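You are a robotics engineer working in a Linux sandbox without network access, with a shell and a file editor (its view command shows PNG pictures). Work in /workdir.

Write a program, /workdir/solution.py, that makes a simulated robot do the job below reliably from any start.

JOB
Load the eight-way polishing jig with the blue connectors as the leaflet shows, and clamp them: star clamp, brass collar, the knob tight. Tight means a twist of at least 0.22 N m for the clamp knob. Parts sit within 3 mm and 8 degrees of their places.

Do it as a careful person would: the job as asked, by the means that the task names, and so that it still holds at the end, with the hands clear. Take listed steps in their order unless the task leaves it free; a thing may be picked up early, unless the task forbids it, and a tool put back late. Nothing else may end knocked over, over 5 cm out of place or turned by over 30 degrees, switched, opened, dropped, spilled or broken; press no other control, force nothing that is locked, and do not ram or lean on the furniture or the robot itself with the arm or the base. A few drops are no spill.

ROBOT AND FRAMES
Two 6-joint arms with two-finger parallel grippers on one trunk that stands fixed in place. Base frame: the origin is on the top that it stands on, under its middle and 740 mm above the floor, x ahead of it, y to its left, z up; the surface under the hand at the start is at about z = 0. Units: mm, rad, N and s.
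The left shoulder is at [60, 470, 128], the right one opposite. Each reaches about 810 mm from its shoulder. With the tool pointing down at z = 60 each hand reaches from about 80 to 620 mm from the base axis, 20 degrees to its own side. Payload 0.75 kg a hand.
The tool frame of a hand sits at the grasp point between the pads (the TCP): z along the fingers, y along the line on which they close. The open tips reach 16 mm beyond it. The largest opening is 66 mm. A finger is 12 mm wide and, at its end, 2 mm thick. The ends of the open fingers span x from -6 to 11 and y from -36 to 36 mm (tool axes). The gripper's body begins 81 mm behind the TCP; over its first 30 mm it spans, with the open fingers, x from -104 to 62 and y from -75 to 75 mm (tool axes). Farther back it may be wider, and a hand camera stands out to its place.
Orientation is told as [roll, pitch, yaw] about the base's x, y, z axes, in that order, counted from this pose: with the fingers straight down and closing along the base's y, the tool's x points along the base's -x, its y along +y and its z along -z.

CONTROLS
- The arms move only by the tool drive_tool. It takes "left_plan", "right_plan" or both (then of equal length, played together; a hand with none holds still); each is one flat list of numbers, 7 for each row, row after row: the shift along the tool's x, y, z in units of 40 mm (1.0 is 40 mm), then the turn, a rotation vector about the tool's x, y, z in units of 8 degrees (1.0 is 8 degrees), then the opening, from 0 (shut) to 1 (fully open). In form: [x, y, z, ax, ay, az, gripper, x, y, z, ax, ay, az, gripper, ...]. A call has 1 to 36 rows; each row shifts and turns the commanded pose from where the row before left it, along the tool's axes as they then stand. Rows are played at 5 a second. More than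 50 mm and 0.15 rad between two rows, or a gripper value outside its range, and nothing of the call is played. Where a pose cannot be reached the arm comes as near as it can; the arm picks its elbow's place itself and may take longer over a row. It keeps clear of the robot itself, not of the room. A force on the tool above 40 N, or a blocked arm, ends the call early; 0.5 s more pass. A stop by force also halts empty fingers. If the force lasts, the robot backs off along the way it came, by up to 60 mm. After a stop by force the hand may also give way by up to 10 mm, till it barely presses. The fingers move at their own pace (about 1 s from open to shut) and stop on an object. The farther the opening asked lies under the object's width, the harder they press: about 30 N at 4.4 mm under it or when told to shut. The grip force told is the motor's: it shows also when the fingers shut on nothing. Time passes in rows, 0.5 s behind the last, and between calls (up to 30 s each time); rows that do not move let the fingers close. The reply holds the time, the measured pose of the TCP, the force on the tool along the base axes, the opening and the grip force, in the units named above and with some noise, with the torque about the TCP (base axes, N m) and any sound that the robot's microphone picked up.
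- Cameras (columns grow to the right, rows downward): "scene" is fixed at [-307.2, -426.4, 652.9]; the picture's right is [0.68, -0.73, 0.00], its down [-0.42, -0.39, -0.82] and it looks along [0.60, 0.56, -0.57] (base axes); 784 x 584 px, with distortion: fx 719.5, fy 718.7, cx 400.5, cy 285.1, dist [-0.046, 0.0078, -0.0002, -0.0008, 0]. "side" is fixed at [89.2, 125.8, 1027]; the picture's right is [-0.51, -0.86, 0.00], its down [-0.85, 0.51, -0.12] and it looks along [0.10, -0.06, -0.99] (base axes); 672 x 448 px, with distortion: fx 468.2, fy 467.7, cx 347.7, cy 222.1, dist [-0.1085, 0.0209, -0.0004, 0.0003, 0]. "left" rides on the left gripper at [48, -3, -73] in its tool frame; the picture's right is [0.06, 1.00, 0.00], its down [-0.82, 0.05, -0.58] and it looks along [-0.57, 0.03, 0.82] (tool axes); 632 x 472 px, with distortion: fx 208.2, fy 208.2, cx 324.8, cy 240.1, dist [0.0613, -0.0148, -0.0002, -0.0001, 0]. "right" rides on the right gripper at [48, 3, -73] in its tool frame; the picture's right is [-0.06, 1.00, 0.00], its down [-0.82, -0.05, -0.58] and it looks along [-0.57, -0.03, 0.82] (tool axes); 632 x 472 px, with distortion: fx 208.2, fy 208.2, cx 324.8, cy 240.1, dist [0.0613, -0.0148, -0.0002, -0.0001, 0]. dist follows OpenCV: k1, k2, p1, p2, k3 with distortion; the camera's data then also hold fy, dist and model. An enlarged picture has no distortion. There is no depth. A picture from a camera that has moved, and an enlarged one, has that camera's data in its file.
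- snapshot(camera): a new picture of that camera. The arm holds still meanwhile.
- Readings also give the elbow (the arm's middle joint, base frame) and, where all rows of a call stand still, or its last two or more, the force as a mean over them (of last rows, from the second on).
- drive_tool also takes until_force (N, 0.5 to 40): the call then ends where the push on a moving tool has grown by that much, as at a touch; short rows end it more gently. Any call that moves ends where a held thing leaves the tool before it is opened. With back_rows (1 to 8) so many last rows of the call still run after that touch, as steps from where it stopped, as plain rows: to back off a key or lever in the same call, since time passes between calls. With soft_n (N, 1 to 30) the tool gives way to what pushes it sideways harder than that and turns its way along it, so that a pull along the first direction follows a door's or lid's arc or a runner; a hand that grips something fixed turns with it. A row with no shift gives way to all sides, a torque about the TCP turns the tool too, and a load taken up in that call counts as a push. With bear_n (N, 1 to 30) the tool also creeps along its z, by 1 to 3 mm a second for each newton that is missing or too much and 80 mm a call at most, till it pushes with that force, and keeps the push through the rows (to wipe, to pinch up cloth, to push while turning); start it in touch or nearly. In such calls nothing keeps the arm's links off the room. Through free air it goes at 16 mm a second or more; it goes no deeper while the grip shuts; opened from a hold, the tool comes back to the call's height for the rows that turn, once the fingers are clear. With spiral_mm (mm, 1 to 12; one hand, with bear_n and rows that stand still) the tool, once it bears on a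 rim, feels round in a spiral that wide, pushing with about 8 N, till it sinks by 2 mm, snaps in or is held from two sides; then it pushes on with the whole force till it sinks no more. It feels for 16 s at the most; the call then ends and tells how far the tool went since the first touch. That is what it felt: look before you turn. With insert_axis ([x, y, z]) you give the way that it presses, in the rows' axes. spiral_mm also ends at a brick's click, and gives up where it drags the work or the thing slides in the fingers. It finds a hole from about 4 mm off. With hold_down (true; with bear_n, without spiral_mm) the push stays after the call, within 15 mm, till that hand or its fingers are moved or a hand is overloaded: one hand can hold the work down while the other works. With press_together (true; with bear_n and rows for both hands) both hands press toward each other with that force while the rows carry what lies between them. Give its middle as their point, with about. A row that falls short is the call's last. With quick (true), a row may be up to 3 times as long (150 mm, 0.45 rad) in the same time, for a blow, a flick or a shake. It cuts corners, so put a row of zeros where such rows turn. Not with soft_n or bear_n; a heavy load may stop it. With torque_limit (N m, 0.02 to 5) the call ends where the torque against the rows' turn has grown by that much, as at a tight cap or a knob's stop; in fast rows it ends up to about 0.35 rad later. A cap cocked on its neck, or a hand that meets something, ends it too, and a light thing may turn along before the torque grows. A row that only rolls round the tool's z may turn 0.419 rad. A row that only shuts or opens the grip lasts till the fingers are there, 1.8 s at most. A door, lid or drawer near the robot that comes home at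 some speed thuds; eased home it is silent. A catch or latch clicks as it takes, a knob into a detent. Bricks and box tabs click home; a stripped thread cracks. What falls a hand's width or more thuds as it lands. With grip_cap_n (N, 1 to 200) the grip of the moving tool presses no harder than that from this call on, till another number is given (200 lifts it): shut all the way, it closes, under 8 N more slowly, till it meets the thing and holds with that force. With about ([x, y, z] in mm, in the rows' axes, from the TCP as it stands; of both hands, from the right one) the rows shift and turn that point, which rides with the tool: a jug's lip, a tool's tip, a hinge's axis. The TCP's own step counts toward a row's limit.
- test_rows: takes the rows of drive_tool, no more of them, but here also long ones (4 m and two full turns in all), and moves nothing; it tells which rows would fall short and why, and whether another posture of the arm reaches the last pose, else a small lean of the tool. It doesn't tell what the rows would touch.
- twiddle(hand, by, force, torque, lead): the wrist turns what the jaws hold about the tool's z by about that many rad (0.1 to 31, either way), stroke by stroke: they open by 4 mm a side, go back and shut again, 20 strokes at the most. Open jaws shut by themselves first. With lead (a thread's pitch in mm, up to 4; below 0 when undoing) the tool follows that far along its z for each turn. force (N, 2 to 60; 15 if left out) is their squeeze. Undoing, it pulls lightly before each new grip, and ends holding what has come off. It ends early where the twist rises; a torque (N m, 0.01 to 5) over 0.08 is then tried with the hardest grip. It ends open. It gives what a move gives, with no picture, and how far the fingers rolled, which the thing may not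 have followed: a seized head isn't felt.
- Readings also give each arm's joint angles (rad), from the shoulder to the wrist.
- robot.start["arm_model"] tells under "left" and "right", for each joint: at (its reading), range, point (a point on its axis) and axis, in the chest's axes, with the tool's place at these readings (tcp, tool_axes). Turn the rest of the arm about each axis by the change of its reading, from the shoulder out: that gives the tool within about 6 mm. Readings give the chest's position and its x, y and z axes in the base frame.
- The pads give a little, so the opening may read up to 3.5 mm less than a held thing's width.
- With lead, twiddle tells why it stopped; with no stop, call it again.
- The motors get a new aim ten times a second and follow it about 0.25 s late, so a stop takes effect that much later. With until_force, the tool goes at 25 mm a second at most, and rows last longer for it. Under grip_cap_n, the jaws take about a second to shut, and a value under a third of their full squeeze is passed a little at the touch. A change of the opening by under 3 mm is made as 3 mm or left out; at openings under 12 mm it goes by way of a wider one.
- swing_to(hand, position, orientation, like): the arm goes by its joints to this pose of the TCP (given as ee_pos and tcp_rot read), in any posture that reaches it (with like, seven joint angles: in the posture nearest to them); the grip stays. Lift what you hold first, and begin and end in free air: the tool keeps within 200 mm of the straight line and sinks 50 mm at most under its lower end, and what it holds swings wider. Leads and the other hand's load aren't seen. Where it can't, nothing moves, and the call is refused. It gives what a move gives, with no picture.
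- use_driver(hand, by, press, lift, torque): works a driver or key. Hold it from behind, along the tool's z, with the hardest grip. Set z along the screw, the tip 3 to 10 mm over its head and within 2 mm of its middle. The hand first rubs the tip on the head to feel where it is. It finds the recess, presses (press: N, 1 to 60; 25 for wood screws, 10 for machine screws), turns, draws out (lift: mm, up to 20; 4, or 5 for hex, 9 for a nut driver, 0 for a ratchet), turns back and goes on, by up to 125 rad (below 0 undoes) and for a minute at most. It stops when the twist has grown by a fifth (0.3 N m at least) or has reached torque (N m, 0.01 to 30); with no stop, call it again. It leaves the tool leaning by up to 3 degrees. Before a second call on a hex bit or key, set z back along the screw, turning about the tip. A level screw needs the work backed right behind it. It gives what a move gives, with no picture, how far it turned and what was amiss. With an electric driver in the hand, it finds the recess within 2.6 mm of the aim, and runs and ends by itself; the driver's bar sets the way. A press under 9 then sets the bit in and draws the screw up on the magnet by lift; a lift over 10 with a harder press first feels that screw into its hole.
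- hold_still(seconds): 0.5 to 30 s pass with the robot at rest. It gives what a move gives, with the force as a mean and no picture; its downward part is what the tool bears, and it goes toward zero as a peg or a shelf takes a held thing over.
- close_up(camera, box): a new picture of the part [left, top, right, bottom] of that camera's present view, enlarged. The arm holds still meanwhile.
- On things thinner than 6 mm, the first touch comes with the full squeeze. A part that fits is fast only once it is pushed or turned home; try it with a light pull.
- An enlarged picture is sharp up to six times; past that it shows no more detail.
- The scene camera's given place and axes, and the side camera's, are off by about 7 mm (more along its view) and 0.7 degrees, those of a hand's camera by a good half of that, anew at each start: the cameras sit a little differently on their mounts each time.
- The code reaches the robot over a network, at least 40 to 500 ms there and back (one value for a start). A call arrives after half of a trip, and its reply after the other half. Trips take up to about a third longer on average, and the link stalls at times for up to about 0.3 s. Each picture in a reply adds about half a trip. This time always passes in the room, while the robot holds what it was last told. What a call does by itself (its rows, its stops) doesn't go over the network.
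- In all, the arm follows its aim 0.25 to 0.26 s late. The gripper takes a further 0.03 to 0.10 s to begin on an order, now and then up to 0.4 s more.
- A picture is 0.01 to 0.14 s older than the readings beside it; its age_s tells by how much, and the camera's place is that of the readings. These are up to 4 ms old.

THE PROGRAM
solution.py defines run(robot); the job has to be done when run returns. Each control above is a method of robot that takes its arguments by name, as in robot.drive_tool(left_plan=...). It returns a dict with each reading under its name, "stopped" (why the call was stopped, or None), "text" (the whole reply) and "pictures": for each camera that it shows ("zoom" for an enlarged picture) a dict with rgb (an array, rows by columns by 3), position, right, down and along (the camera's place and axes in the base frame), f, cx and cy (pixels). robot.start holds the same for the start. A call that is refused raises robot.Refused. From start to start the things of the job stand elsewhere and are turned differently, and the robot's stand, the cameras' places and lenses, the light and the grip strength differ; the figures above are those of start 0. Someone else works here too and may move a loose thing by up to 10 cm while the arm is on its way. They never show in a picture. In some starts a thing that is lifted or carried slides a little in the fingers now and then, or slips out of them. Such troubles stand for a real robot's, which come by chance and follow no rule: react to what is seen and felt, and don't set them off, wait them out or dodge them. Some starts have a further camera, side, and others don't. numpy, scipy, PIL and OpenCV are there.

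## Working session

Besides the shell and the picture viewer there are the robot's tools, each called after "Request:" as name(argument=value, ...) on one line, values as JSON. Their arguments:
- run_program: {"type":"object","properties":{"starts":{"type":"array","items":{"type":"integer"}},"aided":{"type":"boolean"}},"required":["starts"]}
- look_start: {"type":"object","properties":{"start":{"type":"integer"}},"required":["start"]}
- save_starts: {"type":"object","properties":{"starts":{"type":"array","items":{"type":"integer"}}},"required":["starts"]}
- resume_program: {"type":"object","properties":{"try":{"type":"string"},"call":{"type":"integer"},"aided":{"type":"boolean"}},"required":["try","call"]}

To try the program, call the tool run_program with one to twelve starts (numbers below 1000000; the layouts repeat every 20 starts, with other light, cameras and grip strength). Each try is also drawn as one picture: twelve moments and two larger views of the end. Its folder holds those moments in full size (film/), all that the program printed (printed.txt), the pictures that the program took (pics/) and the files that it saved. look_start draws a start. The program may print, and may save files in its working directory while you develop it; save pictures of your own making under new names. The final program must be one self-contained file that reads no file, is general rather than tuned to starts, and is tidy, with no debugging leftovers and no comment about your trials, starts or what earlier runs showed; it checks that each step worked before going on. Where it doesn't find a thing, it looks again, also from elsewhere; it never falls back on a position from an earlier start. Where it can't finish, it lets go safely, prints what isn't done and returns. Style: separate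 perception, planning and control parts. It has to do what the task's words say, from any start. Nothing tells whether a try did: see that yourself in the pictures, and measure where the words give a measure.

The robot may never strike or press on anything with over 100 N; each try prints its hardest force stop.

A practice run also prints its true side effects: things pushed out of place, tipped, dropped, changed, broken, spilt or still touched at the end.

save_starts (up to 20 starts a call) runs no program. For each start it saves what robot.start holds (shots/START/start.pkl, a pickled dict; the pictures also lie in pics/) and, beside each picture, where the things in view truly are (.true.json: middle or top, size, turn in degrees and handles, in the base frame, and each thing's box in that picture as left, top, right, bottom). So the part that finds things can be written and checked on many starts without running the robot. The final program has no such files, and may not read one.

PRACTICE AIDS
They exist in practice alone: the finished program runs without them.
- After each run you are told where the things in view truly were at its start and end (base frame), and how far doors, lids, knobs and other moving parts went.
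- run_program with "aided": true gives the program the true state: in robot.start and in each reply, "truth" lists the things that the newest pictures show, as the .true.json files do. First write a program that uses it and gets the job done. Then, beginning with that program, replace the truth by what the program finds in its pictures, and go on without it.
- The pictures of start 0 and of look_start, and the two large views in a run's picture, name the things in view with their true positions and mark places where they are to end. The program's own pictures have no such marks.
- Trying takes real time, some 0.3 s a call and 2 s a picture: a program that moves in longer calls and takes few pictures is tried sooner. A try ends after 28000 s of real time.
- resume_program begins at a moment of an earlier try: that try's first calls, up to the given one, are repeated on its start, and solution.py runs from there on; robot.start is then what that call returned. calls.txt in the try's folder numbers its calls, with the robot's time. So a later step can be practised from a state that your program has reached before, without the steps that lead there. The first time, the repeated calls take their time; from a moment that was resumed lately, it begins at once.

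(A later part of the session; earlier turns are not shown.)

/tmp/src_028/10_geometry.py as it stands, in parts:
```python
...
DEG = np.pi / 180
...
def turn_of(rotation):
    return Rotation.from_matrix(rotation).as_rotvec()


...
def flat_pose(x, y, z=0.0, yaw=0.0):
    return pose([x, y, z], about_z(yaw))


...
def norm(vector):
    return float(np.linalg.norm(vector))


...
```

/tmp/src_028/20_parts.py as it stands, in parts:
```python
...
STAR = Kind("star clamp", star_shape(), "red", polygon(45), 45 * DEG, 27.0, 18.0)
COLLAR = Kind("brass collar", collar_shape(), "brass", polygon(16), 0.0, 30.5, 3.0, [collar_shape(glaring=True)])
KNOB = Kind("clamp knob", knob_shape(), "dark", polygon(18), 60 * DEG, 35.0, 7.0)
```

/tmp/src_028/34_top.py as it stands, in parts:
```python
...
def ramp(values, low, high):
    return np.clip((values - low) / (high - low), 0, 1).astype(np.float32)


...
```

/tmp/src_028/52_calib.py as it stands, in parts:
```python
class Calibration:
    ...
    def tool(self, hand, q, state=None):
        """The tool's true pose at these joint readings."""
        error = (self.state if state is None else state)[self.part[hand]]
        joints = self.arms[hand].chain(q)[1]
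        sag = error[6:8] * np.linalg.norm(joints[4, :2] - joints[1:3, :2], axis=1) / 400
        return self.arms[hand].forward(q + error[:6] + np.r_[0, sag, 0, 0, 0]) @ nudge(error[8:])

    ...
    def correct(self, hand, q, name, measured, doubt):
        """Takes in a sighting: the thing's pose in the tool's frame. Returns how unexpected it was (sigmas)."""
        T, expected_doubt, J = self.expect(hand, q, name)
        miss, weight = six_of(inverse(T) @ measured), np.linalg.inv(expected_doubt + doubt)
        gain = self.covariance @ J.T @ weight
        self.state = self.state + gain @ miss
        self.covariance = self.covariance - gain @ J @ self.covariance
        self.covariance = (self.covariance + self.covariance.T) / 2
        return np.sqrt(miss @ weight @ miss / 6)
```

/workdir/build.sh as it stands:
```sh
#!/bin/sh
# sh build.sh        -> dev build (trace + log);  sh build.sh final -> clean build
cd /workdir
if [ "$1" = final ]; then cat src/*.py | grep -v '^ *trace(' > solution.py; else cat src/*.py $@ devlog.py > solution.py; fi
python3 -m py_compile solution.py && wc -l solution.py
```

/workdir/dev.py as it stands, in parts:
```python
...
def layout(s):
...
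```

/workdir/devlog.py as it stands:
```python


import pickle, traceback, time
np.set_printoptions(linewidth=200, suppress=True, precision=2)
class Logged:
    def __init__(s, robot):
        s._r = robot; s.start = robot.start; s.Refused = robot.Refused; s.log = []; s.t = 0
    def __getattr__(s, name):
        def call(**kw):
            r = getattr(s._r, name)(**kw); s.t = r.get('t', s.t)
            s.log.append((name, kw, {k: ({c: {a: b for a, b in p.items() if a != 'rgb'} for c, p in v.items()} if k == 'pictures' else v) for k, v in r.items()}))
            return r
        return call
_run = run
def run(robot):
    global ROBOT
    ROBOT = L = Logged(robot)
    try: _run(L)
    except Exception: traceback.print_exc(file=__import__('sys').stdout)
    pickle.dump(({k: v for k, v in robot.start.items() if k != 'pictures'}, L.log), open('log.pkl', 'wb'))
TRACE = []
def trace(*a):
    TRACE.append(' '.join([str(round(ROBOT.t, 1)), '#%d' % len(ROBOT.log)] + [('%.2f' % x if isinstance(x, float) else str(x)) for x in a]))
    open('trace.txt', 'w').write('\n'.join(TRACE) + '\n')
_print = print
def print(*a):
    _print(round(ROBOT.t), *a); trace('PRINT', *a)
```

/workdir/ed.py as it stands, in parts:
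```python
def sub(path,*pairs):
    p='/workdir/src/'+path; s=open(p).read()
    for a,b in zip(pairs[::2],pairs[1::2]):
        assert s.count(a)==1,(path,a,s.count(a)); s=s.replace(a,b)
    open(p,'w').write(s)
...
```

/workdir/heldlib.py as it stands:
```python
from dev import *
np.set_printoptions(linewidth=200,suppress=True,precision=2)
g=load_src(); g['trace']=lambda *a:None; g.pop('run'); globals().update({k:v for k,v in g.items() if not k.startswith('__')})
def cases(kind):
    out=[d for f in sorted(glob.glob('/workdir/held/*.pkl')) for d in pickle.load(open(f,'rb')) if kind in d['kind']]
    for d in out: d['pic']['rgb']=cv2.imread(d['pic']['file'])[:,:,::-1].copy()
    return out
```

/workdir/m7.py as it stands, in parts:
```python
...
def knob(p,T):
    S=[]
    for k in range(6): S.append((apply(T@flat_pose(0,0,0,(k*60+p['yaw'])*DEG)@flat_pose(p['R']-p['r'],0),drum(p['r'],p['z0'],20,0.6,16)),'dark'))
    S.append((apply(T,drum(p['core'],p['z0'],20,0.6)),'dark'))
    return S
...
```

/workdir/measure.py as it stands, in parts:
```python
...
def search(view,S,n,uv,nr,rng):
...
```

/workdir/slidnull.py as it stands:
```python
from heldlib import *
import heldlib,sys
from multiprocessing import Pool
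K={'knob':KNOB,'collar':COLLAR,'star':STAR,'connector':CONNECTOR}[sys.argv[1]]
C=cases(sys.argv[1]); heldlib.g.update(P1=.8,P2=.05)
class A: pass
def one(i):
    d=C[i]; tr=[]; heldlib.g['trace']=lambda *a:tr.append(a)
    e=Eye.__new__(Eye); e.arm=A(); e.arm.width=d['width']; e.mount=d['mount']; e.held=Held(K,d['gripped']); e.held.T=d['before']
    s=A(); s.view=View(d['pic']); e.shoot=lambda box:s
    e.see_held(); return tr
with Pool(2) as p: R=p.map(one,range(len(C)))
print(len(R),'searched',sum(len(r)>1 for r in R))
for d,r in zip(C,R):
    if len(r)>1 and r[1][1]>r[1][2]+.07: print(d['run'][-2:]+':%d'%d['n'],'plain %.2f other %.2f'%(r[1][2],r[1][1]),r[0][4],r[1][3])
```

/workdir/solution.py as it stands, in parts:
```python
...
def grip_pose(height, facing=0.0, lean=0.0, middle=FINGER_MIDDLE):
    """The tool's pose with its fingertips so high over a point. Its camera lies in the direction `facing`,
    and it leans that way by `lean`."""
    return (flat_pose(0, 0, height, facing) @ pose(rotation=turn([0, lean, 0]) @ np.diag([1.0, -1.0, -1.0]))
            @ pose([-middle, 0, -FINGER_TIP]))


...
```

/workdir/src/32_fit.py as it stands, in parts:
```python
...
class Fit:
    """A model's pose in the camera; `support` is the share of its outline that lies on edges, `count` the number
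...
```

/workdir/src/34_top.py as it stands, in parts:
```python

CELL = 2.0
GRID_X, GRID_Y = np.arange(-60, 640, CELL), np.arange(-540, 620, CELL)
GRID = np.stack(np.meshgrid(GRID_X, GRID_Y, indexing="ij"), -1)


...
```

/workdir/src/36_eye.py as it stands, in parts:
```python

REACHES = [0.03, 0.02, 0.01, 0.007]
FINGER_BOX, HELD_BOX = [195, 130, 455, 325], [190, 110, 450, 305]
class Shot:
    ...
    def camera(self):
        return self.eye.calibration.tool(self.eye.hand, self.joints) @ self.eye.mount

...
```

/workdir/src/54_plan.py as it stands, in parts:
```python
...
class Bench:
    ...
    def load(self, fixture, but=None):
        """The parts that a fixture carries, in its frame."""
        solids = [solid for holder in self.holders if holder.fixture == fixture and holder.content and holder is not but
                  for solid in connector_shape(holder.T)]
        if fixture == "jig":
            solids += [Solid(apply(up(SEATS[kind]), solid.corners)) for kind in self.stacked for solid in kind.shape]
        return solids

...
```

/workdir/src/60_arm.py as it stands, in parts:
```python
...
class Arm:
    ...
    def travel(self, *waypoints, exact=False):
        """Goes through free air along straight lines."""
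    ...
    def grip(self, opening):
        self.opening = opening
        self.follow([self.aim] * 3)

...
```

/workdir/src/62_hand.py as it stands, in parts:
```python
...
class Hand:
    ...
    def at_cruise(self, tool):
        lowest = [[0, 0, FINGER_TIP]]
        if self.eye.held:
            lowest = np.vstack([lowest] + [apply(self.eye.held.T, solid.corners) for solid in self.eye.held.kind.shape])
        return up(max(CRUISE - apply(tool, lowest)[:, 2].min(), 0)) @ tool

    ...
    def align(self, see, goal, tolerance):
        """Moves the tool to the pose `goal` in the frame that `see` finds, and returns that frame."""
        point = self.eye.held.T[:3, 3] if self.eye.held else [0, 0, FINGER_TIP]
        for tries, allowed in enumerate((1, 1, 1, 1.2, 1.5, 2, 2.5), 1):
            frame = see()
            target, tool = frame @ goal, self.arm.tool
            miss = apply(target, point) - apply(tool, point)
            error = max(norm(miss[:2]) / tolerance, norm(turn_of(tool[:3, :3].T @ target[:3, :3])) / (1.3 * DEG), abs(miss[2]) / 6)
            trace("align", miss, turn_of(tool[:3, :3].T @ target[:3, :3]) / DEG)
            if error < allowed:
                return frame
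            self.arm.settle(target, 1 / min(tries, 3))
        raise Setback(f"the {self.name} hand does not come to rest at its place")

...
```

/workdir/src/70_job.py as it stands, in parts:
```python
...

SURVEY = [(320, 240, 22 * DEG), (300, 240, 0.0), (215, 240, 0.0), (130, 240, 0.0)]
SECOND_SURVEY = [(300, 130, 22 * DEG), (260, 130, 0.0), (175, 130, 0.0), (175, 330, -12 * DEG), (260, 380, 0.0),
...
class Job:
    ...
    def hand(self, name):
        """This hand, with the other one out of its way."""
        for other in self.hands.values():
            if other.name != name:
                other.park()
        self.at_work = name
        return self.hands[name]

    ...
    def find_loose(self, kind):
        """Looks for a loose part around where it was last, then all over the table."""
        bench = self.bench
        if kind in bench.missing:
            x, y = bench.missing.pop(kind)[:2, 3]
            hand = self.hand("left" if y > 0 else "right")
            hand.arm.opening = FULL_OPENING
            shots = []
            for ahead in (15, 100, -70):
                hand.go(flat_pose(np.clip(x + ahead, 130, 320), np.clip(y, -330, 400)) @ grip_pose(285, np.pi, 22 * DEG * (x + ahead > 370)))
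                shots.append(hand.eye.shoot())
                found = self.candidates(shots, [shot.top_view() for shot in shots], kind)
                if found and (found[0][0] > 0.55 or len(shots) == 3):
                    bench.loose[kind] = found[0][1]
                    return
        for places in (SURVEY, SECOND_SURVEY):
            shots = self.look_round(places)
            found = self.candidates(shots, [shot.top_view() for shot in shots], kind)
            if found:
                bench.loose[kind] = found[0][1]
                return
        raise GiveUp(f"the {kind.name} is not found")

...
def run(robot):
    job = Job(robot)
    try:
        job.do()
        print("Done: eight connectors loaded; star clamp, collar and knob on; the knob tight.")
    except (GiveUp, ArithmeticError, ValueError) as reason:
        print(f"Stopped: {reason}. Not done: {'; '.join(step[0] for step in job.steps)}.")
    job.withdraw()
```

```bash
cd /workdir && cat > knobend.py <<'E'
from dev import *
import sys,re
for d in sorted(glob.glob(f'runs/{sys.argv[1]}_*'),key=lambda d:int(d.split('start')[1])):
    s,log=pickle.load(open(d+'/log.pkl','rb'))
    L=open(d+'/trace.txt').read().split('\n')
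    e=[l for l in L if 'stroke ended' in l]
    if not e: continue
    n=int(e[0].split()[1][1:]); fr=[l.split()[3] for l in L if re.search(r'#\d+ stroke -?\d',l)]
    def star(k):
        T=log[k-1][2].get('truth') or []
        return [round((x['yaw']+22.5)%45-22.5) for x in T if 'star' in x['name']][:1]+[max([x['tilt'] for x in T if 'unpol' in x['name']],default=None)]
    h='left' if 'left_plan' in log[n-1][1] else 'right'
    print(d[-8:],'row',re.search(r'row (\d+)',e[0])[1],'fr',fr[-3:],'before',star(n-1),'stop',star(n),'steps',[(star(k),round(abs(log[k-1][2][h+'_wrist_torque'][2]),2)) for k in range(n,min(n+24,len(log))) if log[k-1][0]=='drive_tool' and log[k-1][1].get(h+'_plan',[1])[-1]==0])
E
python3 knobend.py '02[78]' | sed 's/np.float64//g'
```

```text
_start63 row 6 fr ['0.04', '0.05', '0.05'] before [-1, 1] stop [2, 1] steps [([2, 1], 0.37), ([2, 1], 0.04), ([1, 1], 0.24), ([-1, 1], 0.27), ([-1, 1], 0.45), ([-1, 1], 0.59)]
_start68 row 5 fr ['0.11', '0.06', '0.12'] before [-1, 1] stop [-2, 2] steps [([-2, 2], 0.18), ([-1, 1], 0.13), ([-2, 2], 0.37), ([-2, 2], 0.42), ([-2, 2], 0.44)]
_start69 row 6 fr ['0.08', '0.08', '0.09'] before [-1, 1] stop [1, 1] steps [([1, 1], 0.2), ([1, 1], 0.09), ([-1, 1], 0.23), ([-2, 1], 0.34), ([-2, 1], 0.42), ([-2, 2], 0.54)]
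_start71 row 5 fr ['0.08', '0.04', '0.09'] before [-1, 2] stop [-1, 2] steps [([-1, 2], 0.22), ([-1, 2], 0.05), ([-2, 3], 0.27), ([-2, 3], 0.43), ([-3, 3], 0.45)]
_start72 row 5 fr ['0.07', '0.05', '0.12'] before [-1, 0] stop [-2, 1] steps [([-2, 1], 0.44), ([-1, 1], 0.06), ([-2, 1], 0.18), ([-2, 1], 0.42), ([-2, 1], 0.49), ([-2, 1], 0.48)]
_start77 row 4 fr ['0.07', '0.03', '0.15'] before [-1, 1] stop [-1, 1] steps [([-1, 1], 0.21), ([-1, 1], 0.16), ([-2, 1], 0.37), ([-2, 1], 0.41), ([-2, 1], 0.38)]
_start80 row 5 fr ['0.07', '0.06', '0.14'] before [-1, 1] stop [-1, 1] steps [([-1, 1], 0.29), ([-1, 1], 0.14), ([-1, 1], 0.32), ([-1, 1], 0.4), ([-1, 1], 0.48)]
_start82 row 5 fr ['0.09', '0.06', '0.12'] before [-1, 2] stop [-1, 2] steps [([-1, 2], 0.22), ([-1, 2], 0.16), ([-2, 3], 0.28), ([-2, 3], 0.37), ([-2, 3], 0.42), ([-3, 3], 0.42)]
_start84 row 5 fr ['0.09', '0.01', '0.15'] before [-1, 1] stop [-2, 2] steps [([-2, 2], 0.28), ([-2, 1], 0.17), ([-2, 2], 0.37), ([-3, 2], 0.49), ([-3, 3], 0.58)]
_start85 row 5 fr ['0.02', '0.08', '0.12'] before [-1, 1] stop [-2, 1] steps [([-2, 1], 0.18), ([-2, 1], 0.11), ([-2, 1], 0.3), ([-2, 1], 0.45), ([-2, 2], 0.46)]
_start86 row 5 fr ['0.08', '0.09', '0.15'] before [-1, 3] stop [1, 3] steps [([1, 3], 0.2), ([1, 3], 0.12), ([-1, 3], 0.24), ([-2, 4], 0.32), ([-3, 4], 0.42), ([-3, 4], 0.44)]
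_start87 row 5 fr ['0.04', '0.10', '-0.00'] before [-1, 1] stop [-2, 1] steps [([-2, 1], 0.2), ([-2, 1], 0.14), ([-2, 2], 0.22), ([-2, 2], 0.45), ([-2, 2], 0.43), ([-2, 2], 0.45)]
_start90 row 5 fr ['0.01', '0.01', '0.11'] before [-1, 1] stop [-2, 1] steps [([-2, 1], 0.27), ([-2, 1], 0.13), ([-2, 1], 0.34), ([-2, 1], 0.44), ([-2, 1], 0.46)]
_start93 row 5 fr ['0.04', '-0.01', '0.11'] before [-1, 1] stop [-2, 1] steps [([-2, 1], 0.28), ([-2, 1], 0.15), ([-2, 2], 0.23), ([-2, 2], 0.46), ([-2, 2], 0.49)]
_start95 row 4 fr ['0.03', '0.02', '0.14'] before [-1, 1] stop [0, 1] steps [([0, 1], 0.28), ([0, 1], 0.08), ([-1, 1], 0.27), ([-2, 1], 0.35), ([-2, 1], 0.26), ([-2, 1], 0.32), ([-2, 1], 0.38), ([-2, 1], 0.44)]
_start96 row 5 fr ['0.07', '0.04', '0.08'] before [-2, 1] stop [-2, 1] steps [([-2, 1], 0.2), ([-2, 1], 0.11), ([-2, 2], 0.32), ([-2, 2], 0.47), ([-2, 2], 0.52)]
_start98 row 4 fr ['0.09', '0.05', '0.15'] before [-1, 1] stop [0, 1] steps [([0, 1], 0.11), ([0, 1], 0.25), ([-1, 1], 0.33), ([-2, 2], 0.51), ([-2, 2], 0.53)]
_start99 row 4 fr ['0.09', '0.07', '0.11'] before [-1, 1] stop [-2, 1] steps [([-2, 1], 0.3), ([-1, 1], 0.17), ([-2, 1], 0.33), ([-2, 1], 0.36), ([-2, 1], 0.39), ([-2, 2], 0.33), ([-2, 2], 0.4), ([-2, 2], 0.45)]
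```

```bash
cd /workdir && python3 - <<'E'
from dev import *
for run in ('027_start71','028_start82','028_start86'):
    s,log=pickle.load(open(f'runs/{run}/log.pkl','rb'))
    L=open(f'runs/{run}/trace.txt').read().split('\n')
    n0=int([l for l in L if 'sits star' in l][0].split()[1][1:]); jx,jy,_=layout(int(run[-2:]))['jig']
    print(run,[l[:120] for l in L if 'sits star' in l]); last=None
    for n in range(n0-16,len(log)):
        T=log[n-1][2].get('truth') or []
        C=[x for x in T if 'unpol' in x['name'] and np.hypot(x['centre'][0]-jx,x['centre'][1]-jy)<45]
        J=[x for x in T if 'jig' in x['name']]; S=[x for x in T if 'star' in x['name']]
        if len(C)==8 and J and S:
            C.sort(key=lambda x:(np.arctan2(x['centre'][1]-jy,x['centre'][0]-jx)+.3)%(2*np.pi))
            v=(J[0]['yaw'],S[0]['yaw'],S[0]['centre'][2],[x['tilt'] for x in C])
            if v!=last and (last is None or sum(abs(np.array(v[3])-last[3]))>2 or v[2]!=last[2]): print('  ',n,log[n-1][0],v); last=v
E
```

```text
027_start71 ['477.7 #321 sits star clamp 0.86 342 [ 1.23 -0.58 -0.72] [-0.04 -0.11  0.58]']
   305 snapshot (-90.0, 90.0, 139.0, [0, 0, 0, 0, 0, 0, 0, 0])
   306 drive_tool (-90.0, 90.0, 118.0, [0, 0, 0, 0, 0, 0, 0, 0])
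   308 drive_tool (-90.0, 90.0, 131.0, [0, 0, 0, 0, 0, 0, 0, 0])
   310 drive_tool (-90.0, 90.0, 126.0, [0, 0, 0, 0, 0, 0, 0, 0])
   312 drive_tool (-90.0, 90.0, 125.0, [0, 0, 0, 0, 0, 0, 0, 0])
   315 drive_tool (-90.0, 91.0, 63.0, [1, 0, 0, 0, 0, 0, 0, 0])
   380 drive_tool (-90.0, 90.0, 63.0, [1, 0, 0, 0, 1, 0, 1, 1])
   413 drive_tool (-90.0, 90.0, 63.0, [0, 0, 0, 0, 0, 1, 1, 0])
   477 drive_tool (-91.0, 89.0, 63.0, [1, 1, 2, 1, 1, 1, 0, 1])
   478 drive_tool (-91.0, 89.0, 63.0, [0, 0, 2, 0, 0, 1, 1, 1])
   492 drive_tool (-92.0, 87.0, 63.0, [0, 1, 3, 0, 0, 2, 2, 2])
   493 swing_to (-92.0, 87.0, 63.0, [0, 0, 4, 1, 0, 2, 2, 2])
028_start82 ['578.8 #297 sits star clamp 0.90 361 [ 0.51  0.13 -0.74] [-0.01 -0.07 -0.23]']
   281 snapshot (-90.0, -113.0, 17.0, [0, 0, 0, 0, 0, 0, 0, 0])
   283 drive_tool (-90.0, -113.0, 47.0, [0, 0, 0, 0, 0, 0, 0, 0])
   285 drive_tool (-90.0, -90.0, 143.0, [0, 0, 0, 0, 0, 0, 0, 0])
   288 drive_tool (-90.0, -90.0, 123.0, [0, 0, 0, 0, 0, 0, 0, 0])
   290 close_up (-90.0, -90.0, 122.0, [0, 0, 0, 0, 0, 0, 0, 0])
   291 drive_tool (-90.0, -90.0, 65.0, [0, 0, 0, 0, 0, 0, 0, 0])
   293 swing_to (-90.0, -90.0, 64.0, [0, 0, 0, 0, 0, 0, 0, 0])
   294 drive_tool (-90.0, -90.0, 63.0, [0, 0, 0, 1, 0, 0, 0, 0])
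   400 drive_tool (-90.0, -90.0, 63.0, [0, 0, 0, 0, 0, 0, 1, 1])
   449 drive_tool (-91.0, -91.0, 63.0, [1, 1, 0, 0, 1, 1, 0, 2])
   450 drive_tool (-91.0, -91.0, 63.0, [0, 0, 0, 1, 1, 1, 0, 2])
   456 drive_tool (-91.0, -91.0, 63.0, [1, 1, 0, 2, 1, 1, 1, 2])
   457 drive_tool (-91.0, -92.0, 63.0, [0, 1, 0, 1, 1, 1, 0, 3])
   460 drive_tool (-92.0, -93.0, 63.0, [0, 0, 1, 1, 1, 2, 0, 3])
028_start86 ['477.1 #316 sits star clamp 0.78 313 [ 0.79  0.14 -0.18] [-0.02 -0.09 -0.05]']
   304 drive_tool (-90.0, -90.0, 143.0, [0, 0, 0, 0, 0, 0, 0, 0])
   305 close_up (-90.0, -90.0, 142.0, [0, 0, 0, 0, 0, 0, 0, 0])
   307 drive_tool (-90.0, -90.0, 121.0, [0, 0, 0, 0, 0, 0, 0, 0])
   310 drive_tool (-90.0, -90.0, 65.0, [0, 0, 0, 0, 0, 0, 0, 0])
   313 drive_tool (-90.0, -90.0, 63.0, [0, 0, 0, 0, 0, 2, 0, 0])
   395 drive_tool (-90.0, -90.0, 63.0, [1, 1, 0, 0, 0, 1, 0, 0])
   422 drive_tool (-90.0, -90.0, 63.0, [0, 0, 0, 0, 1, 0, 1, 0])
   467 drive_tool (-91.0, -92.0, 63.0, [2, 1, 1, 0, 1, 1, 2, 2])
   475 drive_tool (-91.0, -91.0, 63.0, [1, 0, 0, 1, 1, 1, 1, 2])
   476 drive_tool (-91.0, -91.0, 63.0, [1, 0, 0, 0, 1, 1, 2, 3])
   479 drive_tool (-91.0, -91.0, 63.0, [2, 0, 0, 1, 1, 2, 2, 3])
   480 drive_tool (-91.0, -92.0, 63.0, [3, 0, 0, 1, 1, 2, 3, 4])
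   482 drive_tool (-92.0, -93.0, 63.0, [3, 0, 1, 2, 2, 2, 3, 4])
```

```bash
cd /workdir
sh build.sh
```

```text
1899 solution.py
```

Request:
run_program(starts=[100,106], aided=true)

```text
start 100: the program ran to its end; ended at 904 s after 530 calls; force stops 0; side effects: none; picture: runs/029_start100/film.png
truly, at the start (base frame, mm): unpolished connector middle [240.0, 279.0, 36.0], turned -90.0 degrees; unpolished connector middle [240.0, 247.0, 36.0], turned -90.0 degrees; unpolished connector middle [240.0, 183.0, 36.0], turned -90.0 degrees; unpolished connector middle [240.0, 151.0, 36.0], turned -90.0 degrees; unpolished connector middle [240.0, -151.0, 36.0], turned -90.0 degrees; unpolished connector middle [240.0, -215.0, 36.0], turned -90.0 degrees; unpolished connector middle [240.0, -247.0, 36.0], turned -90.0 degrees; unpolished connector middle [240.0, -279.0, 36.0], turned -90.0 degrees; star clamp middle [344.0, 327.0, 17.0], turned 115.0 degrees; brass collar middle [387.0, -94.0, 6.0], turned -49.0 degrees; clamp knob middle [314.0, -292.0, 10.0], turned 58.0 degrees; unpolished connector middle [240.0, -183.0, 36.0], turned -90.0 degrees; unpolished connector middle [240.0, 215.0, 36.0], turned -90.0 degrees; eight-way polishing jig middle [305.0, 0.0, 56.0], turned -90.0 degrees; leaflet middle [574.0, 79.0, 133.0], turned -100.0 degrees; scrap tray middle [310.0, -460.0, 18.0], turned -90.0 degrees
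truly, at the end (base frame, mm): unpolished connector middle [331.0, 25.0, 48.0], turned 133.0 degrees; unpolished connector middle [306.0, 36.0, 48.0], turned 178.0 degrees; unpolished connector middle [280.0, 26.0, 48.0], turned -136.0 degrees; unpolished connector middle [269.0, 1.0, 48.0], turned -92.0 degrees; unpolished connector middle [305.0, -36.0, 48.0], turned -1.0 degrees; unpolished connector middle [279.0, -25.0, 48.0], turned -47.0 degrees; unpolished connector middle [330.0, -26.0, 48.0], turned 43.0 degrees; unpolished connector middle [341.0, -1.0, 48.0], turned 88.0 degrees; star clamp middle [305.0, 0.0, 63.0], turned 88.0 degrees; brass collar middle [305.0, 0.0, 86.0], turned 82.0 degrees; clamp knob middle [305.0, 0.0, 102.0], turned -132.0 degrees; brass thumb nut middle [305.0, -600.0, 53.0], turned -90.0 degrees; scrap tray middle [310.0, -460.0, 18.0], turned -90.0 degrees; guide pulley middle [305.0, -642.0, 23.0], turned -90.0 degrees; bridge bar middle [305.0, -700.0, 41.0], turned -90.0 degrees; capstan roller middle [305.0, -700.0, 23.0], turned -90.0 degrees
893 The knob took a twist of 0.31 N m.
893 Done: eight connectors loaded; star clamp, collar and knob on; the knob tight.

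start 106: the program ran to its end; ended at 851 s after 510 calls; force stops 0; side effects: none; picture: runs/029_start106/film.png
truly, at the start (base frame, mm): unpolished connector middle [240.0, 429.0, 36.0], turned -90.0 degrees; unpolished connector middle [240.0, 397.0, 36.0], turned -90.0 degrees; unpolished connector middle [240.0, 333.0, 36.0], turned -90.0 degrees; unpolished connector middle [240.0, 301.0, 36.0], turned -90.0 degrees; unpolished connector middle [240.0, -1.0, 36.0], turned -90.0 degrees; unpolished connector middle [240.0, -65.0, 36.0], turned -90.0 degrees; unpolished connector middle [240.0, -97.0, 36.0], turned -90.0 degrees; unpolished connector middle [240.0, -129.0, 36.0], turned -90.0 degrees; star clamp middle [72.0, 196.0, 17.0], turned -42.0 degrees; brass collar middle [112.0, -129.0, 6.0], turned 76.0 degrees; clamp knob middle [170.0, 74.0, 10.0], turned 160.0 degrees; brass thumb nut middle [305.0, -450.0, 53.0], turned -90.0 degrees; bridge bar middle [305.0, -550.0, 41.0], turned -90.0 degrees; guide pulley middle [305.0, -492.0, 23.0], turned -90.0 degrees; capstan roller middle [305.0, -550.0, 23.0], turned -90.0 degrees; leaflet middle [569.0, -550.0, 133.0], turned -90.0 degrees
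truly, at the end (base frame, mm): unpolished connector middle [330.0, 124.0, 48.0], turned -137.0 degrees; unpolished connector middle [331.0, 175.0, 48.0], turned -47.0 degrees; unpolished connector middle [306.0, 186.0, 48.0], turned 178.0 degrees; unpolished connector middle [281.0, 176.0, 48.0], turned -137.0 degrees; unpolished connector middle [269.0, 151.0, 48.0], turned -92.0 degrees; unpolished connector middle [341.0, 149.0, 48.0], turned 88.0 degrees; unpolished connector middle [279.0, 125.0, 48.0], turned -47.0 degrees; unpolished connector middle [304.0, 114.0, 48.0], turned -2.0 degrees; star clamp middle [305.0, 150.0, 63.0], turned -92.0 degrees; brass collar middle [305.0, 150.0, 86.0], turned 141.0 degrees; clamp knob middle [305.0, 150.0, 102.0], turned 2.0 degrees; brass thumb nut middle [305.0, -450.0, 53.0], turned -90.0 degrees; bridge bar middle [305.0, -550.0, 41.0], turned -90.0 degrees; guide pulley middle [305.0, -492.0, 23.0], turned -90.0 degrees; capstan roller middle [305.0, -550.0, 23.0], turned -90.0 degrees; unpolished connector middle [240.0, 365.0, 36.0], turned -90.0 degrees
841 The knob took a twist of 0.35 N m.
841 Done: eight connectors loaded; star clamp, collar and knob on; the knob tight.
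```

```bash
cd /workdir && cat devlog.py && cat > hook_drop.py <<'E'

DROP = [STAR, COLLAR, KNOB]
_go = Hand.go
def go(self, target, exact=False):
    h = self.eye.held
    if h and h.kind in DROP:
        DROP.remove(h.kind); self.arm.travel(self.at_cruise(self.arm.tool)); self.arm.grip(self.arm.width + 8); self.arm.grip(0)
        print("HOOK dropped", h.kind.name)
    _go(self, target, exact)
Hand.go = go
E
sh build.sh hook_drop.py
```

```text
import pickle, traceback, time
np.set_printoptions(linewidth=200, suppress=True, precision=2)
class Logged:
    def __init__(s, robot):
        s._r = robot; s.start = robot.start; s.Refused = robot.Refused; s.log = []; s.t = 0
    def __getattr__(s, name):
        def call(**kw):
            r = getattr(s._r, name)(**kw); s.t = r.get('t', s.t)
            s.log.append((name, kw, {k: ({c: {a: b for a, b in p.items() if a != 'rgb'} for c, p in v.items()} if k == 'pictures' else v) for k, v in r.items()}))
            return r
        return call
_run = run
def run(robot):
    global ROBOT
    ROBOT = L = Logged(robot)
    try: _run(L)
    except Exception: traceback.print_exc(file=__import__('sys').stdout)
    pickle.dump(({k: v for k, v in robot.start.items() if k != 'pictures'}, L.log), open('log.pkl', 'wb'))
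TRACE = []
def trace(*a):
    TRACE.append(' '.join([str(round(ROBOT.t, 1)), '#%d' % len(ROBOT.log)] + [('%.2f' % x if isinstance(x, float) else str(x)) for x in a]))
    open('trace.txt', 'w').write('\n'.join(TRACE) + '\n')
_print = print
def print(*a):
    _print(round(ROBOT.t), *a); trace('PRINT', *a)
1909 solution.py
```

Request:
run_program(starts=[101,110], aided=true)

```text
start 101: the program ran to its end; ended at 794 s after 395 calls; force stops 0; side effects: none; picture: runs/030_start101/film.png
truly, at the start (base frame, mm): unpolished connector middle [190.0, 279.0, 36.0], turned -90.0 degrees; unpolished connector middle [190.0, 247.0, 36.0], turned -90.0 degrees; unpolished connector middle [190.0, 183.0, 36.0], turned -90.0 degrees; unpolished connector middle [190.0, 151.0, 36.0], turned -90.0 degrees; unpolished connector middle [190.0, -151.0, 36.0], turned -90.0 degrees; unpolished connector middle [190.0, -215.0, 36.0], turned -90.0 degrees; unpolished connector middle [190.0, -247.0, 36.0], turned -90.0 degrees; unpolished connector middle [190.0, -279.0, 36.0], turned -90.0 degrees; star clamp middle [44.0, 319.0, 17.0], turned 122.0 degrees; brass collar middle [263.0, -235.0, 6.0], turned -140.0 degrees; clamp knob middle [309.0, -172.0, 10.0], turned -51.0 degrees; eight-way polishing jig middle [255.0, 0.0, 56.0], turned -90.0 degrees; unpolished connector middle [190.0, -183.0, 36.0], turned -90.0 degrees; unpolished connector middle [190.0, 215.0, 36.0], turned -90.0 degrees; leaflet middle [538.0, -72.0, 133.0], turned -96.0 degrees
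truly, at the end (base frame, mm): unpolished connector middle [230.0, 26.0, 48.0], turned -135.0 degrees; unpolished connector middle [281.0, 26.0, 48.0], turned 135.0 degrees; unpolished connector middle [219.0, 0.0, 48.0], turned -90.0 degrees; unpolished connector middle [255.0, 36.0, 48.0], turned 180.0 degrees; unpolished connector middle [230.0, -25.0, 48.0], turned -45.0 degrees; unpolished connector middle [255.0, -36.0, 48.0], turned -180.0 degrees; unpolished connector middle [291.0, 0.0, 48.0], turned -91.0 degrees; unpolished connector middle [281.0, -25.0, 48.0], turned 45.0 degrees; star clamp middle [194.0, 263.0, 35.0], turned 90.0 degrees; brass collar middle [263.0, -235.0, 6.0], turned -140.0 degrees; clamp knob middle [309.0, -172.0, 10.0], turned -51.0 degrees; brass thumb nut middle [255.0, -600.0, 53.0], turned -90.0 degrees; scrap tray middle [260.0, -460.0, 18.0], turned -90.0 degrees; guide pulley middle [255.0, -642.0, 23.0], turned -90.0 degrees; bridge bar middle [255.0, -700.0, 41.0], turned -90.0 degrees; capstan roller middle [255.0, -700.0, 23.0], turned -90.0 degrees
662 HOOK dropped star clamp
667 Setback: the star clamp is not in the left hand
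782 Stopped: the star clamp is not found. Not done: putting on the star clamp; putting on the collar; screwing the knob tight.

start 110: the program ran to its end; ended at 984 s after 529 calls; force stops 0; side effects: none; picture: runs/030_start110/film.png
truly, at the start (base frame, mm): unpolished connector middle [240.0, 279.0, 36.0], turned -90.0 degrees; unpolished connector middle [240.0, 247.0, 36.0], turned -90.0 degrees; unpolished connector middle [240.0, 183.0, 36.0], turned -90.0 degrees; unpolished connector middle [240.0, 151.0, 36.0], turned -90.0 degrees; unpolished connector middle [240.0, -151.0, 36.0], turned -90.0 degrees; unpolished connector middle [240.0, -215.0, 36.0], turned -90.0 degrees; unpolished connector middle [240.0, -247.0, 36.0], turned -90.0 degrees; unpolished connector middle [240.0, -279.0, 36.0], turned -90.0 degrees; star clamp middle [84.0, 140.0, 17.0], turned 174.0 degrees; brass collar middle [315.0, -97.0, 6.0], turned -153.0 degrees; clamp knob middle [401.0, -157.0, 10.0], turned -161.0 degrees; unpolished connector middle [240.0, 215.0, 36.0], turned -90.0 degrees; unpolished connector middle [240.0, -183.0, 36.0], turned -90.0 degrees; eight-way polishing jig middle [305.0, 0.0, 56.0], turned -90.0 degrees; leaflet middle [596.0, 112.0, 133.0], turned -97.0 degrees
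truly, at the end (base frame, mm): unpolished connector middle [342.0, -1.0, 48.0], turned 90.0 degrees; unpolished connector middle [331.0, 25.0, 48.0], turned 135.0 degrees; unpolished connector middle [305.0, 36.0, 48.0], turned 180.0 degrees; unpolished connector middle [280.0, 25.0, 48.0], turned -136.0 degrees; unpolished connector middle [270.0, 0.0, 48.0], turned -90.0 degrees; unpolished connector middle [280.0, -26.0, 48.0], turned -45.0 degrees; unpolished connector middle [306.0, -36.0, 48.0], turned 0.0 degrees; unpolished connector middle [331.0, -26.0, 48.0], turned 45.0 degrees; star clamp middle [306.0, 0.0, 63.0], turned 135.0 degrees; brass collar middle [306.0, 0.0, 86.0], turned 147.0 degrees; clamp knob middle [386.0, -174.0, 18.0], turned 131.0 degrees; brass thumb nut middle [305.0, -600.0, 53.0], turned -90.0 degrees; scrap tray middle [310.0, -460.0, 18.0], turned -90.0 degrees; guide pulley middle [305.0, -642.0, 23.0], turned -90.0 degrees; bridge bar middle [305.0, -700.0, 41.0], turned -90.0 degrees; capstan roller middle [305.0, -700.0, 23.0], turned -90.0 degrees
581 HOOK dropped star clamp
586 Setback: the star clamp is not in the left hand
731 HOOK dropped brass collar
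738 Setback: the brass collar is not in the right hand
836 HOOK dropped clamp knob
844 Setback: the clamp knob is not in the right hand
879 Setback: the clamp knob is no longer where it was
903 Setback: the clamp knob is no longer where it was
927 Setback: the clamp knob is no longer where it was
950 Setback: the clamp knob is no longer where it was
974 Setback: the clamp knob is no longer where it was
974 Stopped: a step failed again and again. Not done: screwing the knob tight.
```

```bash
cd /workdir
sh build.sh && grep -v " sight " runs/030_start110/trace.txt | tail -22 | cut -c1-170; ls runs/030_start110/film runs/030_start110/pics | tail -22; grep -n "slip\|is not in the" runs/02[123]_*/printed.txt | head
```

```text
1899 solution.py
913.3 #494 candidates clamp knob [(0.44, [385.0, -171.0]), (0.21, [502.0, -484.0])]
916.1 #496 candidates clamp knob [(0.44, [385.0, -171.0]), (0.44, [386.0, -171.0]), (0.22, [501.0, -484.0]), (0.21, [502.0, -484.0])]
920.5 #498 candidates clamp knob [(0.53, [380.0, -174.0]), (0.44, [385.0, -171.0]), (0.44, [386.0, -171.0]), (0.22, [501.0, -484.0])]
920.5 #498 fetch clamp knob {'right': np.float64(0.04150704929021658), 'left': 10000.0} ['left', 'right']
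920.5 #499 grip clamp knob 0.04 -145.21 0.00
926.9 #501 loose clamp knob True 0.30 46 [ 379.86 -173.08   -0.45   -0.      0.      1.27]
926.9 #501 PRINT Setback: the clamp knob is no longer where it was
937.4 #506 candidates clamp knob [(0.47, [386.0, -171.0]), (0.17, [494.0, -487.0])]
940.2 #508 candidates clamp knob [(0.47, [386.0, -171.0]), (0.46, [386.0, -170.0]), (0.17, [497.0, -487.0]), (0.17, [494.0, -487.0])]
944.6 #510 candidates clamp knob [(0.49, [379.0, -174.0]), (0.47, [386.0, -171.0]), (0.46, [386.0, -170.0]), (0.17, [497.0, -487.0])]
944.6 #510 fetch clamp knob {'right': np.float64(0.011390017502808015), 'left': 10000.0} ['left', 'right']
944.6 #511 grip clamp knob 0.01 -139.42 0.00
950.4 #513 loose clamp knob True 0.29 44 [ 381.7  -172.98    0.4     0.     -0.      0.66]
950.4 #513 PRINT Setback: the clamp knob is no longer where it was
961.0 #518 candidates clamp knob [(0.45, [383.0, -174.0]), (0.2, [502.0, -484.0])]
963.9 #520 candidates clamp knob [(0.47, [383.0, -166.0]), (0.45, [383.0, -174.0]), (0.2, [502.0, -484.0]), (0.19, [503.0, -484.0])]
968.5 #522 candidates clamp knob [(0.5, [381.0, -173.0]), (0.47, [383.0, -166.0]), (0.45, [383.0, -174.0]), (0.2, [502.0, -484.0])]
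968.5 #522 fetch clamp knob {'right': np.float64(0.04195566304318383), 'left': 10000.0} ['left', 'right']
968.5 #523 grip clamp knob 0.04 -145.35 0.00
974.5 #525 loose clamp knob True 0.30 45 [ 380.27 -173.     -0.64   -0.      0.      1.27]
974.5 #525 PRINT Setback: the clamp knob is no longer where it was
974.5 #525 PRINT Stopped: a step failed again and again. Not done: screwing the knob tight.
549_right.json
549_right.png
551_right.json
551_right.png
554_zoom.json
554_zoom.png
559_right.json
559_right.png
561_right.json
561_right.png
563_right.json
563_right.png
567_zoom.json
567_zoom.png
572_right.json
572_right.png
574_right.json
574_right.png
576_right.json
576_right.png
579_zoom.json
579_zoom.png
runs/022_start12/printed.txt:2:660 Trying again: the brass collar is not in the left hand
runs/022_start12/printed.txt:5:794 Trying again: the clamp knob is not in the right hand
runs/022_start12/printed.txt:6:834 Trying again: the clamp knob is not in the right hand
runs/022_start12/printed.txt:8:897 Trying again: the clamp knob is not in the right hand
```

View /workdir/runs/030_start110/film.png

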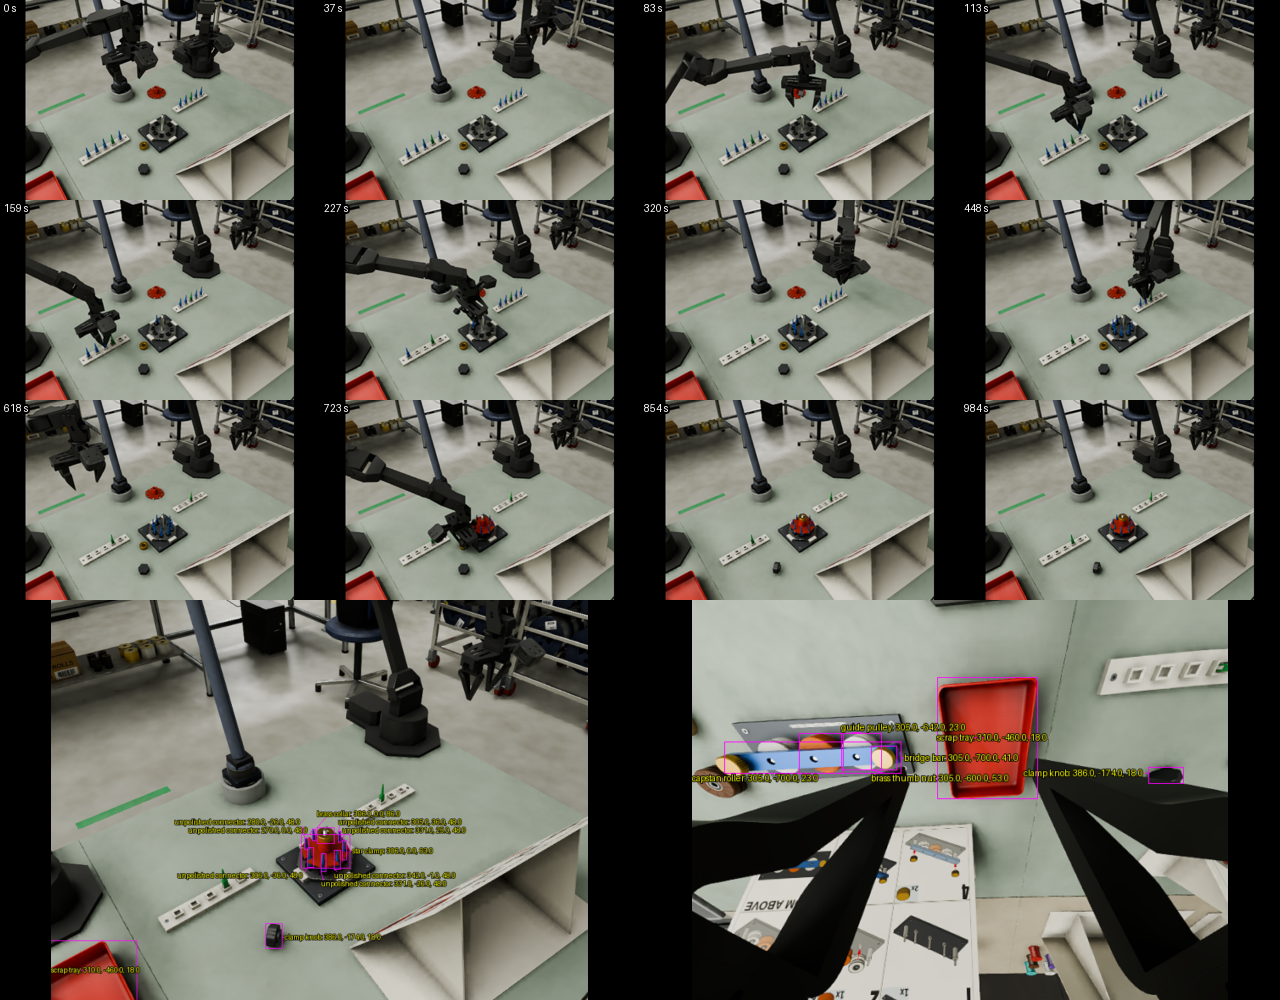

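```bash
cd /workdir && sh build.sh final && (python3 -m pyflakes solution.py 2>&1 | head) ; grep -n "trace\|truth\|open(\|pickle\|HOOK\|P1\|P2" solution.py; awk 'length>130{print FILENAME": "FNR": "length}' solution.py; python3 - <<'E'
import ast,re
src=open('/workdir/solution.py').read(); tree=ast.parse(src)
names=[n.name for n in ast.walk(tree) if isinstance(n,(ast.FunctionDef,ast.ClassDef))]
names+=[t.id for n in tree.body if isinstance(n,ast.Assign) for tt in n.targets for t in ast.walk(tt) if isinstance(t,ast.Name)]
names+=[n.attr for n in ast.walk(tree) if isinstance(n,ast.Attribute) and isinstance(n.ctx,ast.Store)]
for n in sorted(set(names)):
    if len(re.findall(r'\b'+n+r'\b',src))<2 and n not in('run',): print('unused',n)
for f in ast.walk(tree):
    if isinstance(f,ast.FunctionDef):
        st={n.id for n in ast.walk(f) if isinstance(n,ast.Name) and isinstance(n.ctx,ast.Store)}|{a.arg for a in f.args.args}
        ld={n.id for n in ast.walk(f) if isinstance(n,ast.Name) and isinstance(n.ctx,ast.Load)}
        u=st-ld-{'_','self'}
        if u: print('unused local',f.name,u)
E
head -30 solution.py; grep -n "^# \|^    # " solution.py | grep -v "====="; grep -n '"light"\|"blue"\]' solution.py | head -20
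```

```text
1851 solution.py
python3.13: No module named pyflakes
solution.py: 1275: 131
solution.py: 1702: 141
import numpy as np
import cv2
from scipy.spatial import ConvexHull
from scipy.spatial.transform import Rotation
from scipy.linalg import block_diag
from scipy.optimize import linear_sum_assignment

# ======================================================================================
# Geometry: poses are 4 x 4 matrices, lengths mm, angles rad
# ======================================================================================

DEG = np.pi / 180
DOWN = np.diag([-1.0, 1.0, -1.0])


def pose(position=(0, 0, 0), rotation=None):
    T = np.eye(4)
    T[:3, 3] = position
    if rotation is not None:
        T[:3, :3] = rotation
    return T


def turn(vector):
    return cv2.Rodrigues(np.asarray(vector, float))[0]


def turn_of(rotation):
    return Rotation.from_matrix(rotation).as_rotvec()

9:# Geometry: poses are 4 x 4 matrices, lengths mm, angles rad
152:# The shapes of the things and of the fingers, each in its own frame (origin under its middle)
280:# Perception: pictures, and fitting the outline of a model to them
712:# Planning: the arms' geometry
872:# Planning: what is where on the bench, which hand takes what, and how
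1077:# Control: one arm
1239:# Control: what one hand can do, guided by its camera
1250:    # ---------------------------------------------------------------- moving
1281:    # ---------------------------------------------------------------- seeing
1331:    # ---------------------------------------------------------------- taking and letting go
1409:    # ---------------------------------------------------------------- setting parts in
1519:    # ---------------------------------------------------------------- the knob
1576:# The job
1611:    # ---------------------------------------------------------------- finding things
1716:    # ---------------------------------------------------------------- the steps
194:              Solid(stack((rim, SOCKET_FLOOR - 0.3), (rim, SOCKET_FLOOR)), "light", 0.7),
200:        solids.append(Solid(apply(side @ flat_pose(59.1, 0), slab(11.95, 32.1, 11.7, 20.1, 0.6)), "light"))
201:        solids.append(Solid(apply(side @ flat_pose(59.05, 59.05), drum(3.85, 12, 12.5, count=12)), "light"))
209:    solids = [Solid(slab(34.4, 188.6, 0, RACK_FLOOR, 0.5), "light")]
211:        solids = [Solid(box(34, 188.2, RACK_FLOOR - 0.4, RACK_FLOOR), "light"), Solid(box(33.8, 188, 0, RACK_FLOOR - 0.4))]
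235:            Solid(drum(15.6, COLLAR_HEIGHT - 1, COLLAR_HEIGHT, count=32), "light", body="collar")]
326:                "light": lambda: grey,
522:                  "light": ramp(red + blue / 2 + light / 2, 0.04, 0.12) * ramp(tint, 0.3, 0.2),
1017:    sources = [slot for slot in bench.slots if slot.content == "blue"]
1810:            doubtful = [socket for socket in doubtful if contents[socket] != "blue"]
```

```bash
cd /workdir && python3 - <<'E'
from ed import *
sub('10_geometry.py','''import numpy as np
import cv2
from scipy.spatial import ConvexHull
from scipy.spatial.transform import Rotation
from scipy.linalg import block_diag
from scipy.optimize import linear_sum_assignment
''','''"""Loads the eight-way polishing jig with the blue connectors and clamps them with star clamp, collar and knob.

Perception fits the outlines of the things to the pictures of the hand cameras. Planning keeps track of what is
where, learns how far the arms stand from their readings, and chooses hands and grips. Control moves one hand at
a time under the eye of its camera. The job, at the end of the file, takes the steps in order and checks each."""

import cv2
import numpy as np
from scipy.linalg import block_diag
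from scipy.optimize import linear_sum_assignment
from scipy.spatial import ConvexHull
from scipy.spatial.transform import Rotation

''')
sub('34_top.py','''                  "light": ramp(red + blue / 2 + light / 2, 0.04, 0.12) * ramp(tint, 0.3, 0.2),
''','','''

CELL = 2.0
''','''

# ======================================================================================
# Perception: finding things on the table
# ======================================================================================

CELL = 2.0
''')
sub('36_eye.py','''REACHES = [0.03''','''# ======================================================================================
# Perception: what the camera on a hand sees
# ======================================================================================

REACHES = [0.03''')
sub('52_calib.py',''' Returns how unexpected it was (sigmas)."""''','"""','''        return np.sqrt(miss @ weight @ miss / 6)
''','')
sub('62_hand.py','''            error = max(norm(miss[:2]) / tolerance, norm(turn_of(tool[:3, :3].T @ target[:3, :3])) / (1.3 * DEG), abs(miss[2]) / 6)
''','''            skew = norm(turn_of(tool[:3, :3].T @ target[:3, :3]))
''','            if error < allowed:','            if max(norm(miss[:2]) / tolerance, abs(miss[2]) / 6, skew / (1.3 * DEG)) < allowed:')
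sub('70_job.py','''                hand.go(flat_pose(np.clip(x + ahead, 130, 320), np.clip(y, -330, 400)) @ grip_pose(285, np.pi, 22 * DEG * (x + ahead > 370)))
''','''                lean = 22 * DEG if x + ahead > 370 else 0.0
                hand.go(flat_pose(np.clip(x + ahead, 130, 320), np.clip(y, -330, 400)) @ grip_pose(285, np.pi, lean))
''','except (GiveUp, ArithmeticError, ValueError) as reason:','except (GiveUp, ArithmeticError, LookupError, ValueError) as reason:',
'''SURVEY = [(320''','''# Where a hand looks down from: x, y toward its own side, and how far it leans.
SURVEY = [(320''')
E
sh build.sh final && awk 'length>125{print FNR": "length}' solution.py; grep -c "trace" solution.py; sed -n 1,22p solution.py; cp solution.py /tmp/final_a.py; md5sum solution.py
```

```text
1866 solution.py
1058: 126
1645: 127
0
"""Loads the eight-way polishing jig with the blue connectors and clamps them with star clamp, collar and knob.

Perception fits the outlines of the things to the pictures of the hand cameras. Planning keeps track of what is
where, learns how far the arms stand from their readings, and chooses hands and grips. Control moves one hand at
a time under the eye of its camera. The job, at the end of the file, takes the steps in order and checks each."""

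import cv2
import numpy as np
from scipy.linalg import block_diag
from scipy.optimize import linear_sum_assignment
from scipy.spatial import ConvexHull
from scipy.spatial.transform import Rotation


# ======================================================================================
# Geometry: poses are 4 x 4 matrices, lengths mm, angles rad
# ======================================================================================

DEG = np.pi / 180
DOWN = np.diag([-1.0, 1.0, -1.0])


31cfe449710c4c741b436e4112ad4d7b  solution.py
```

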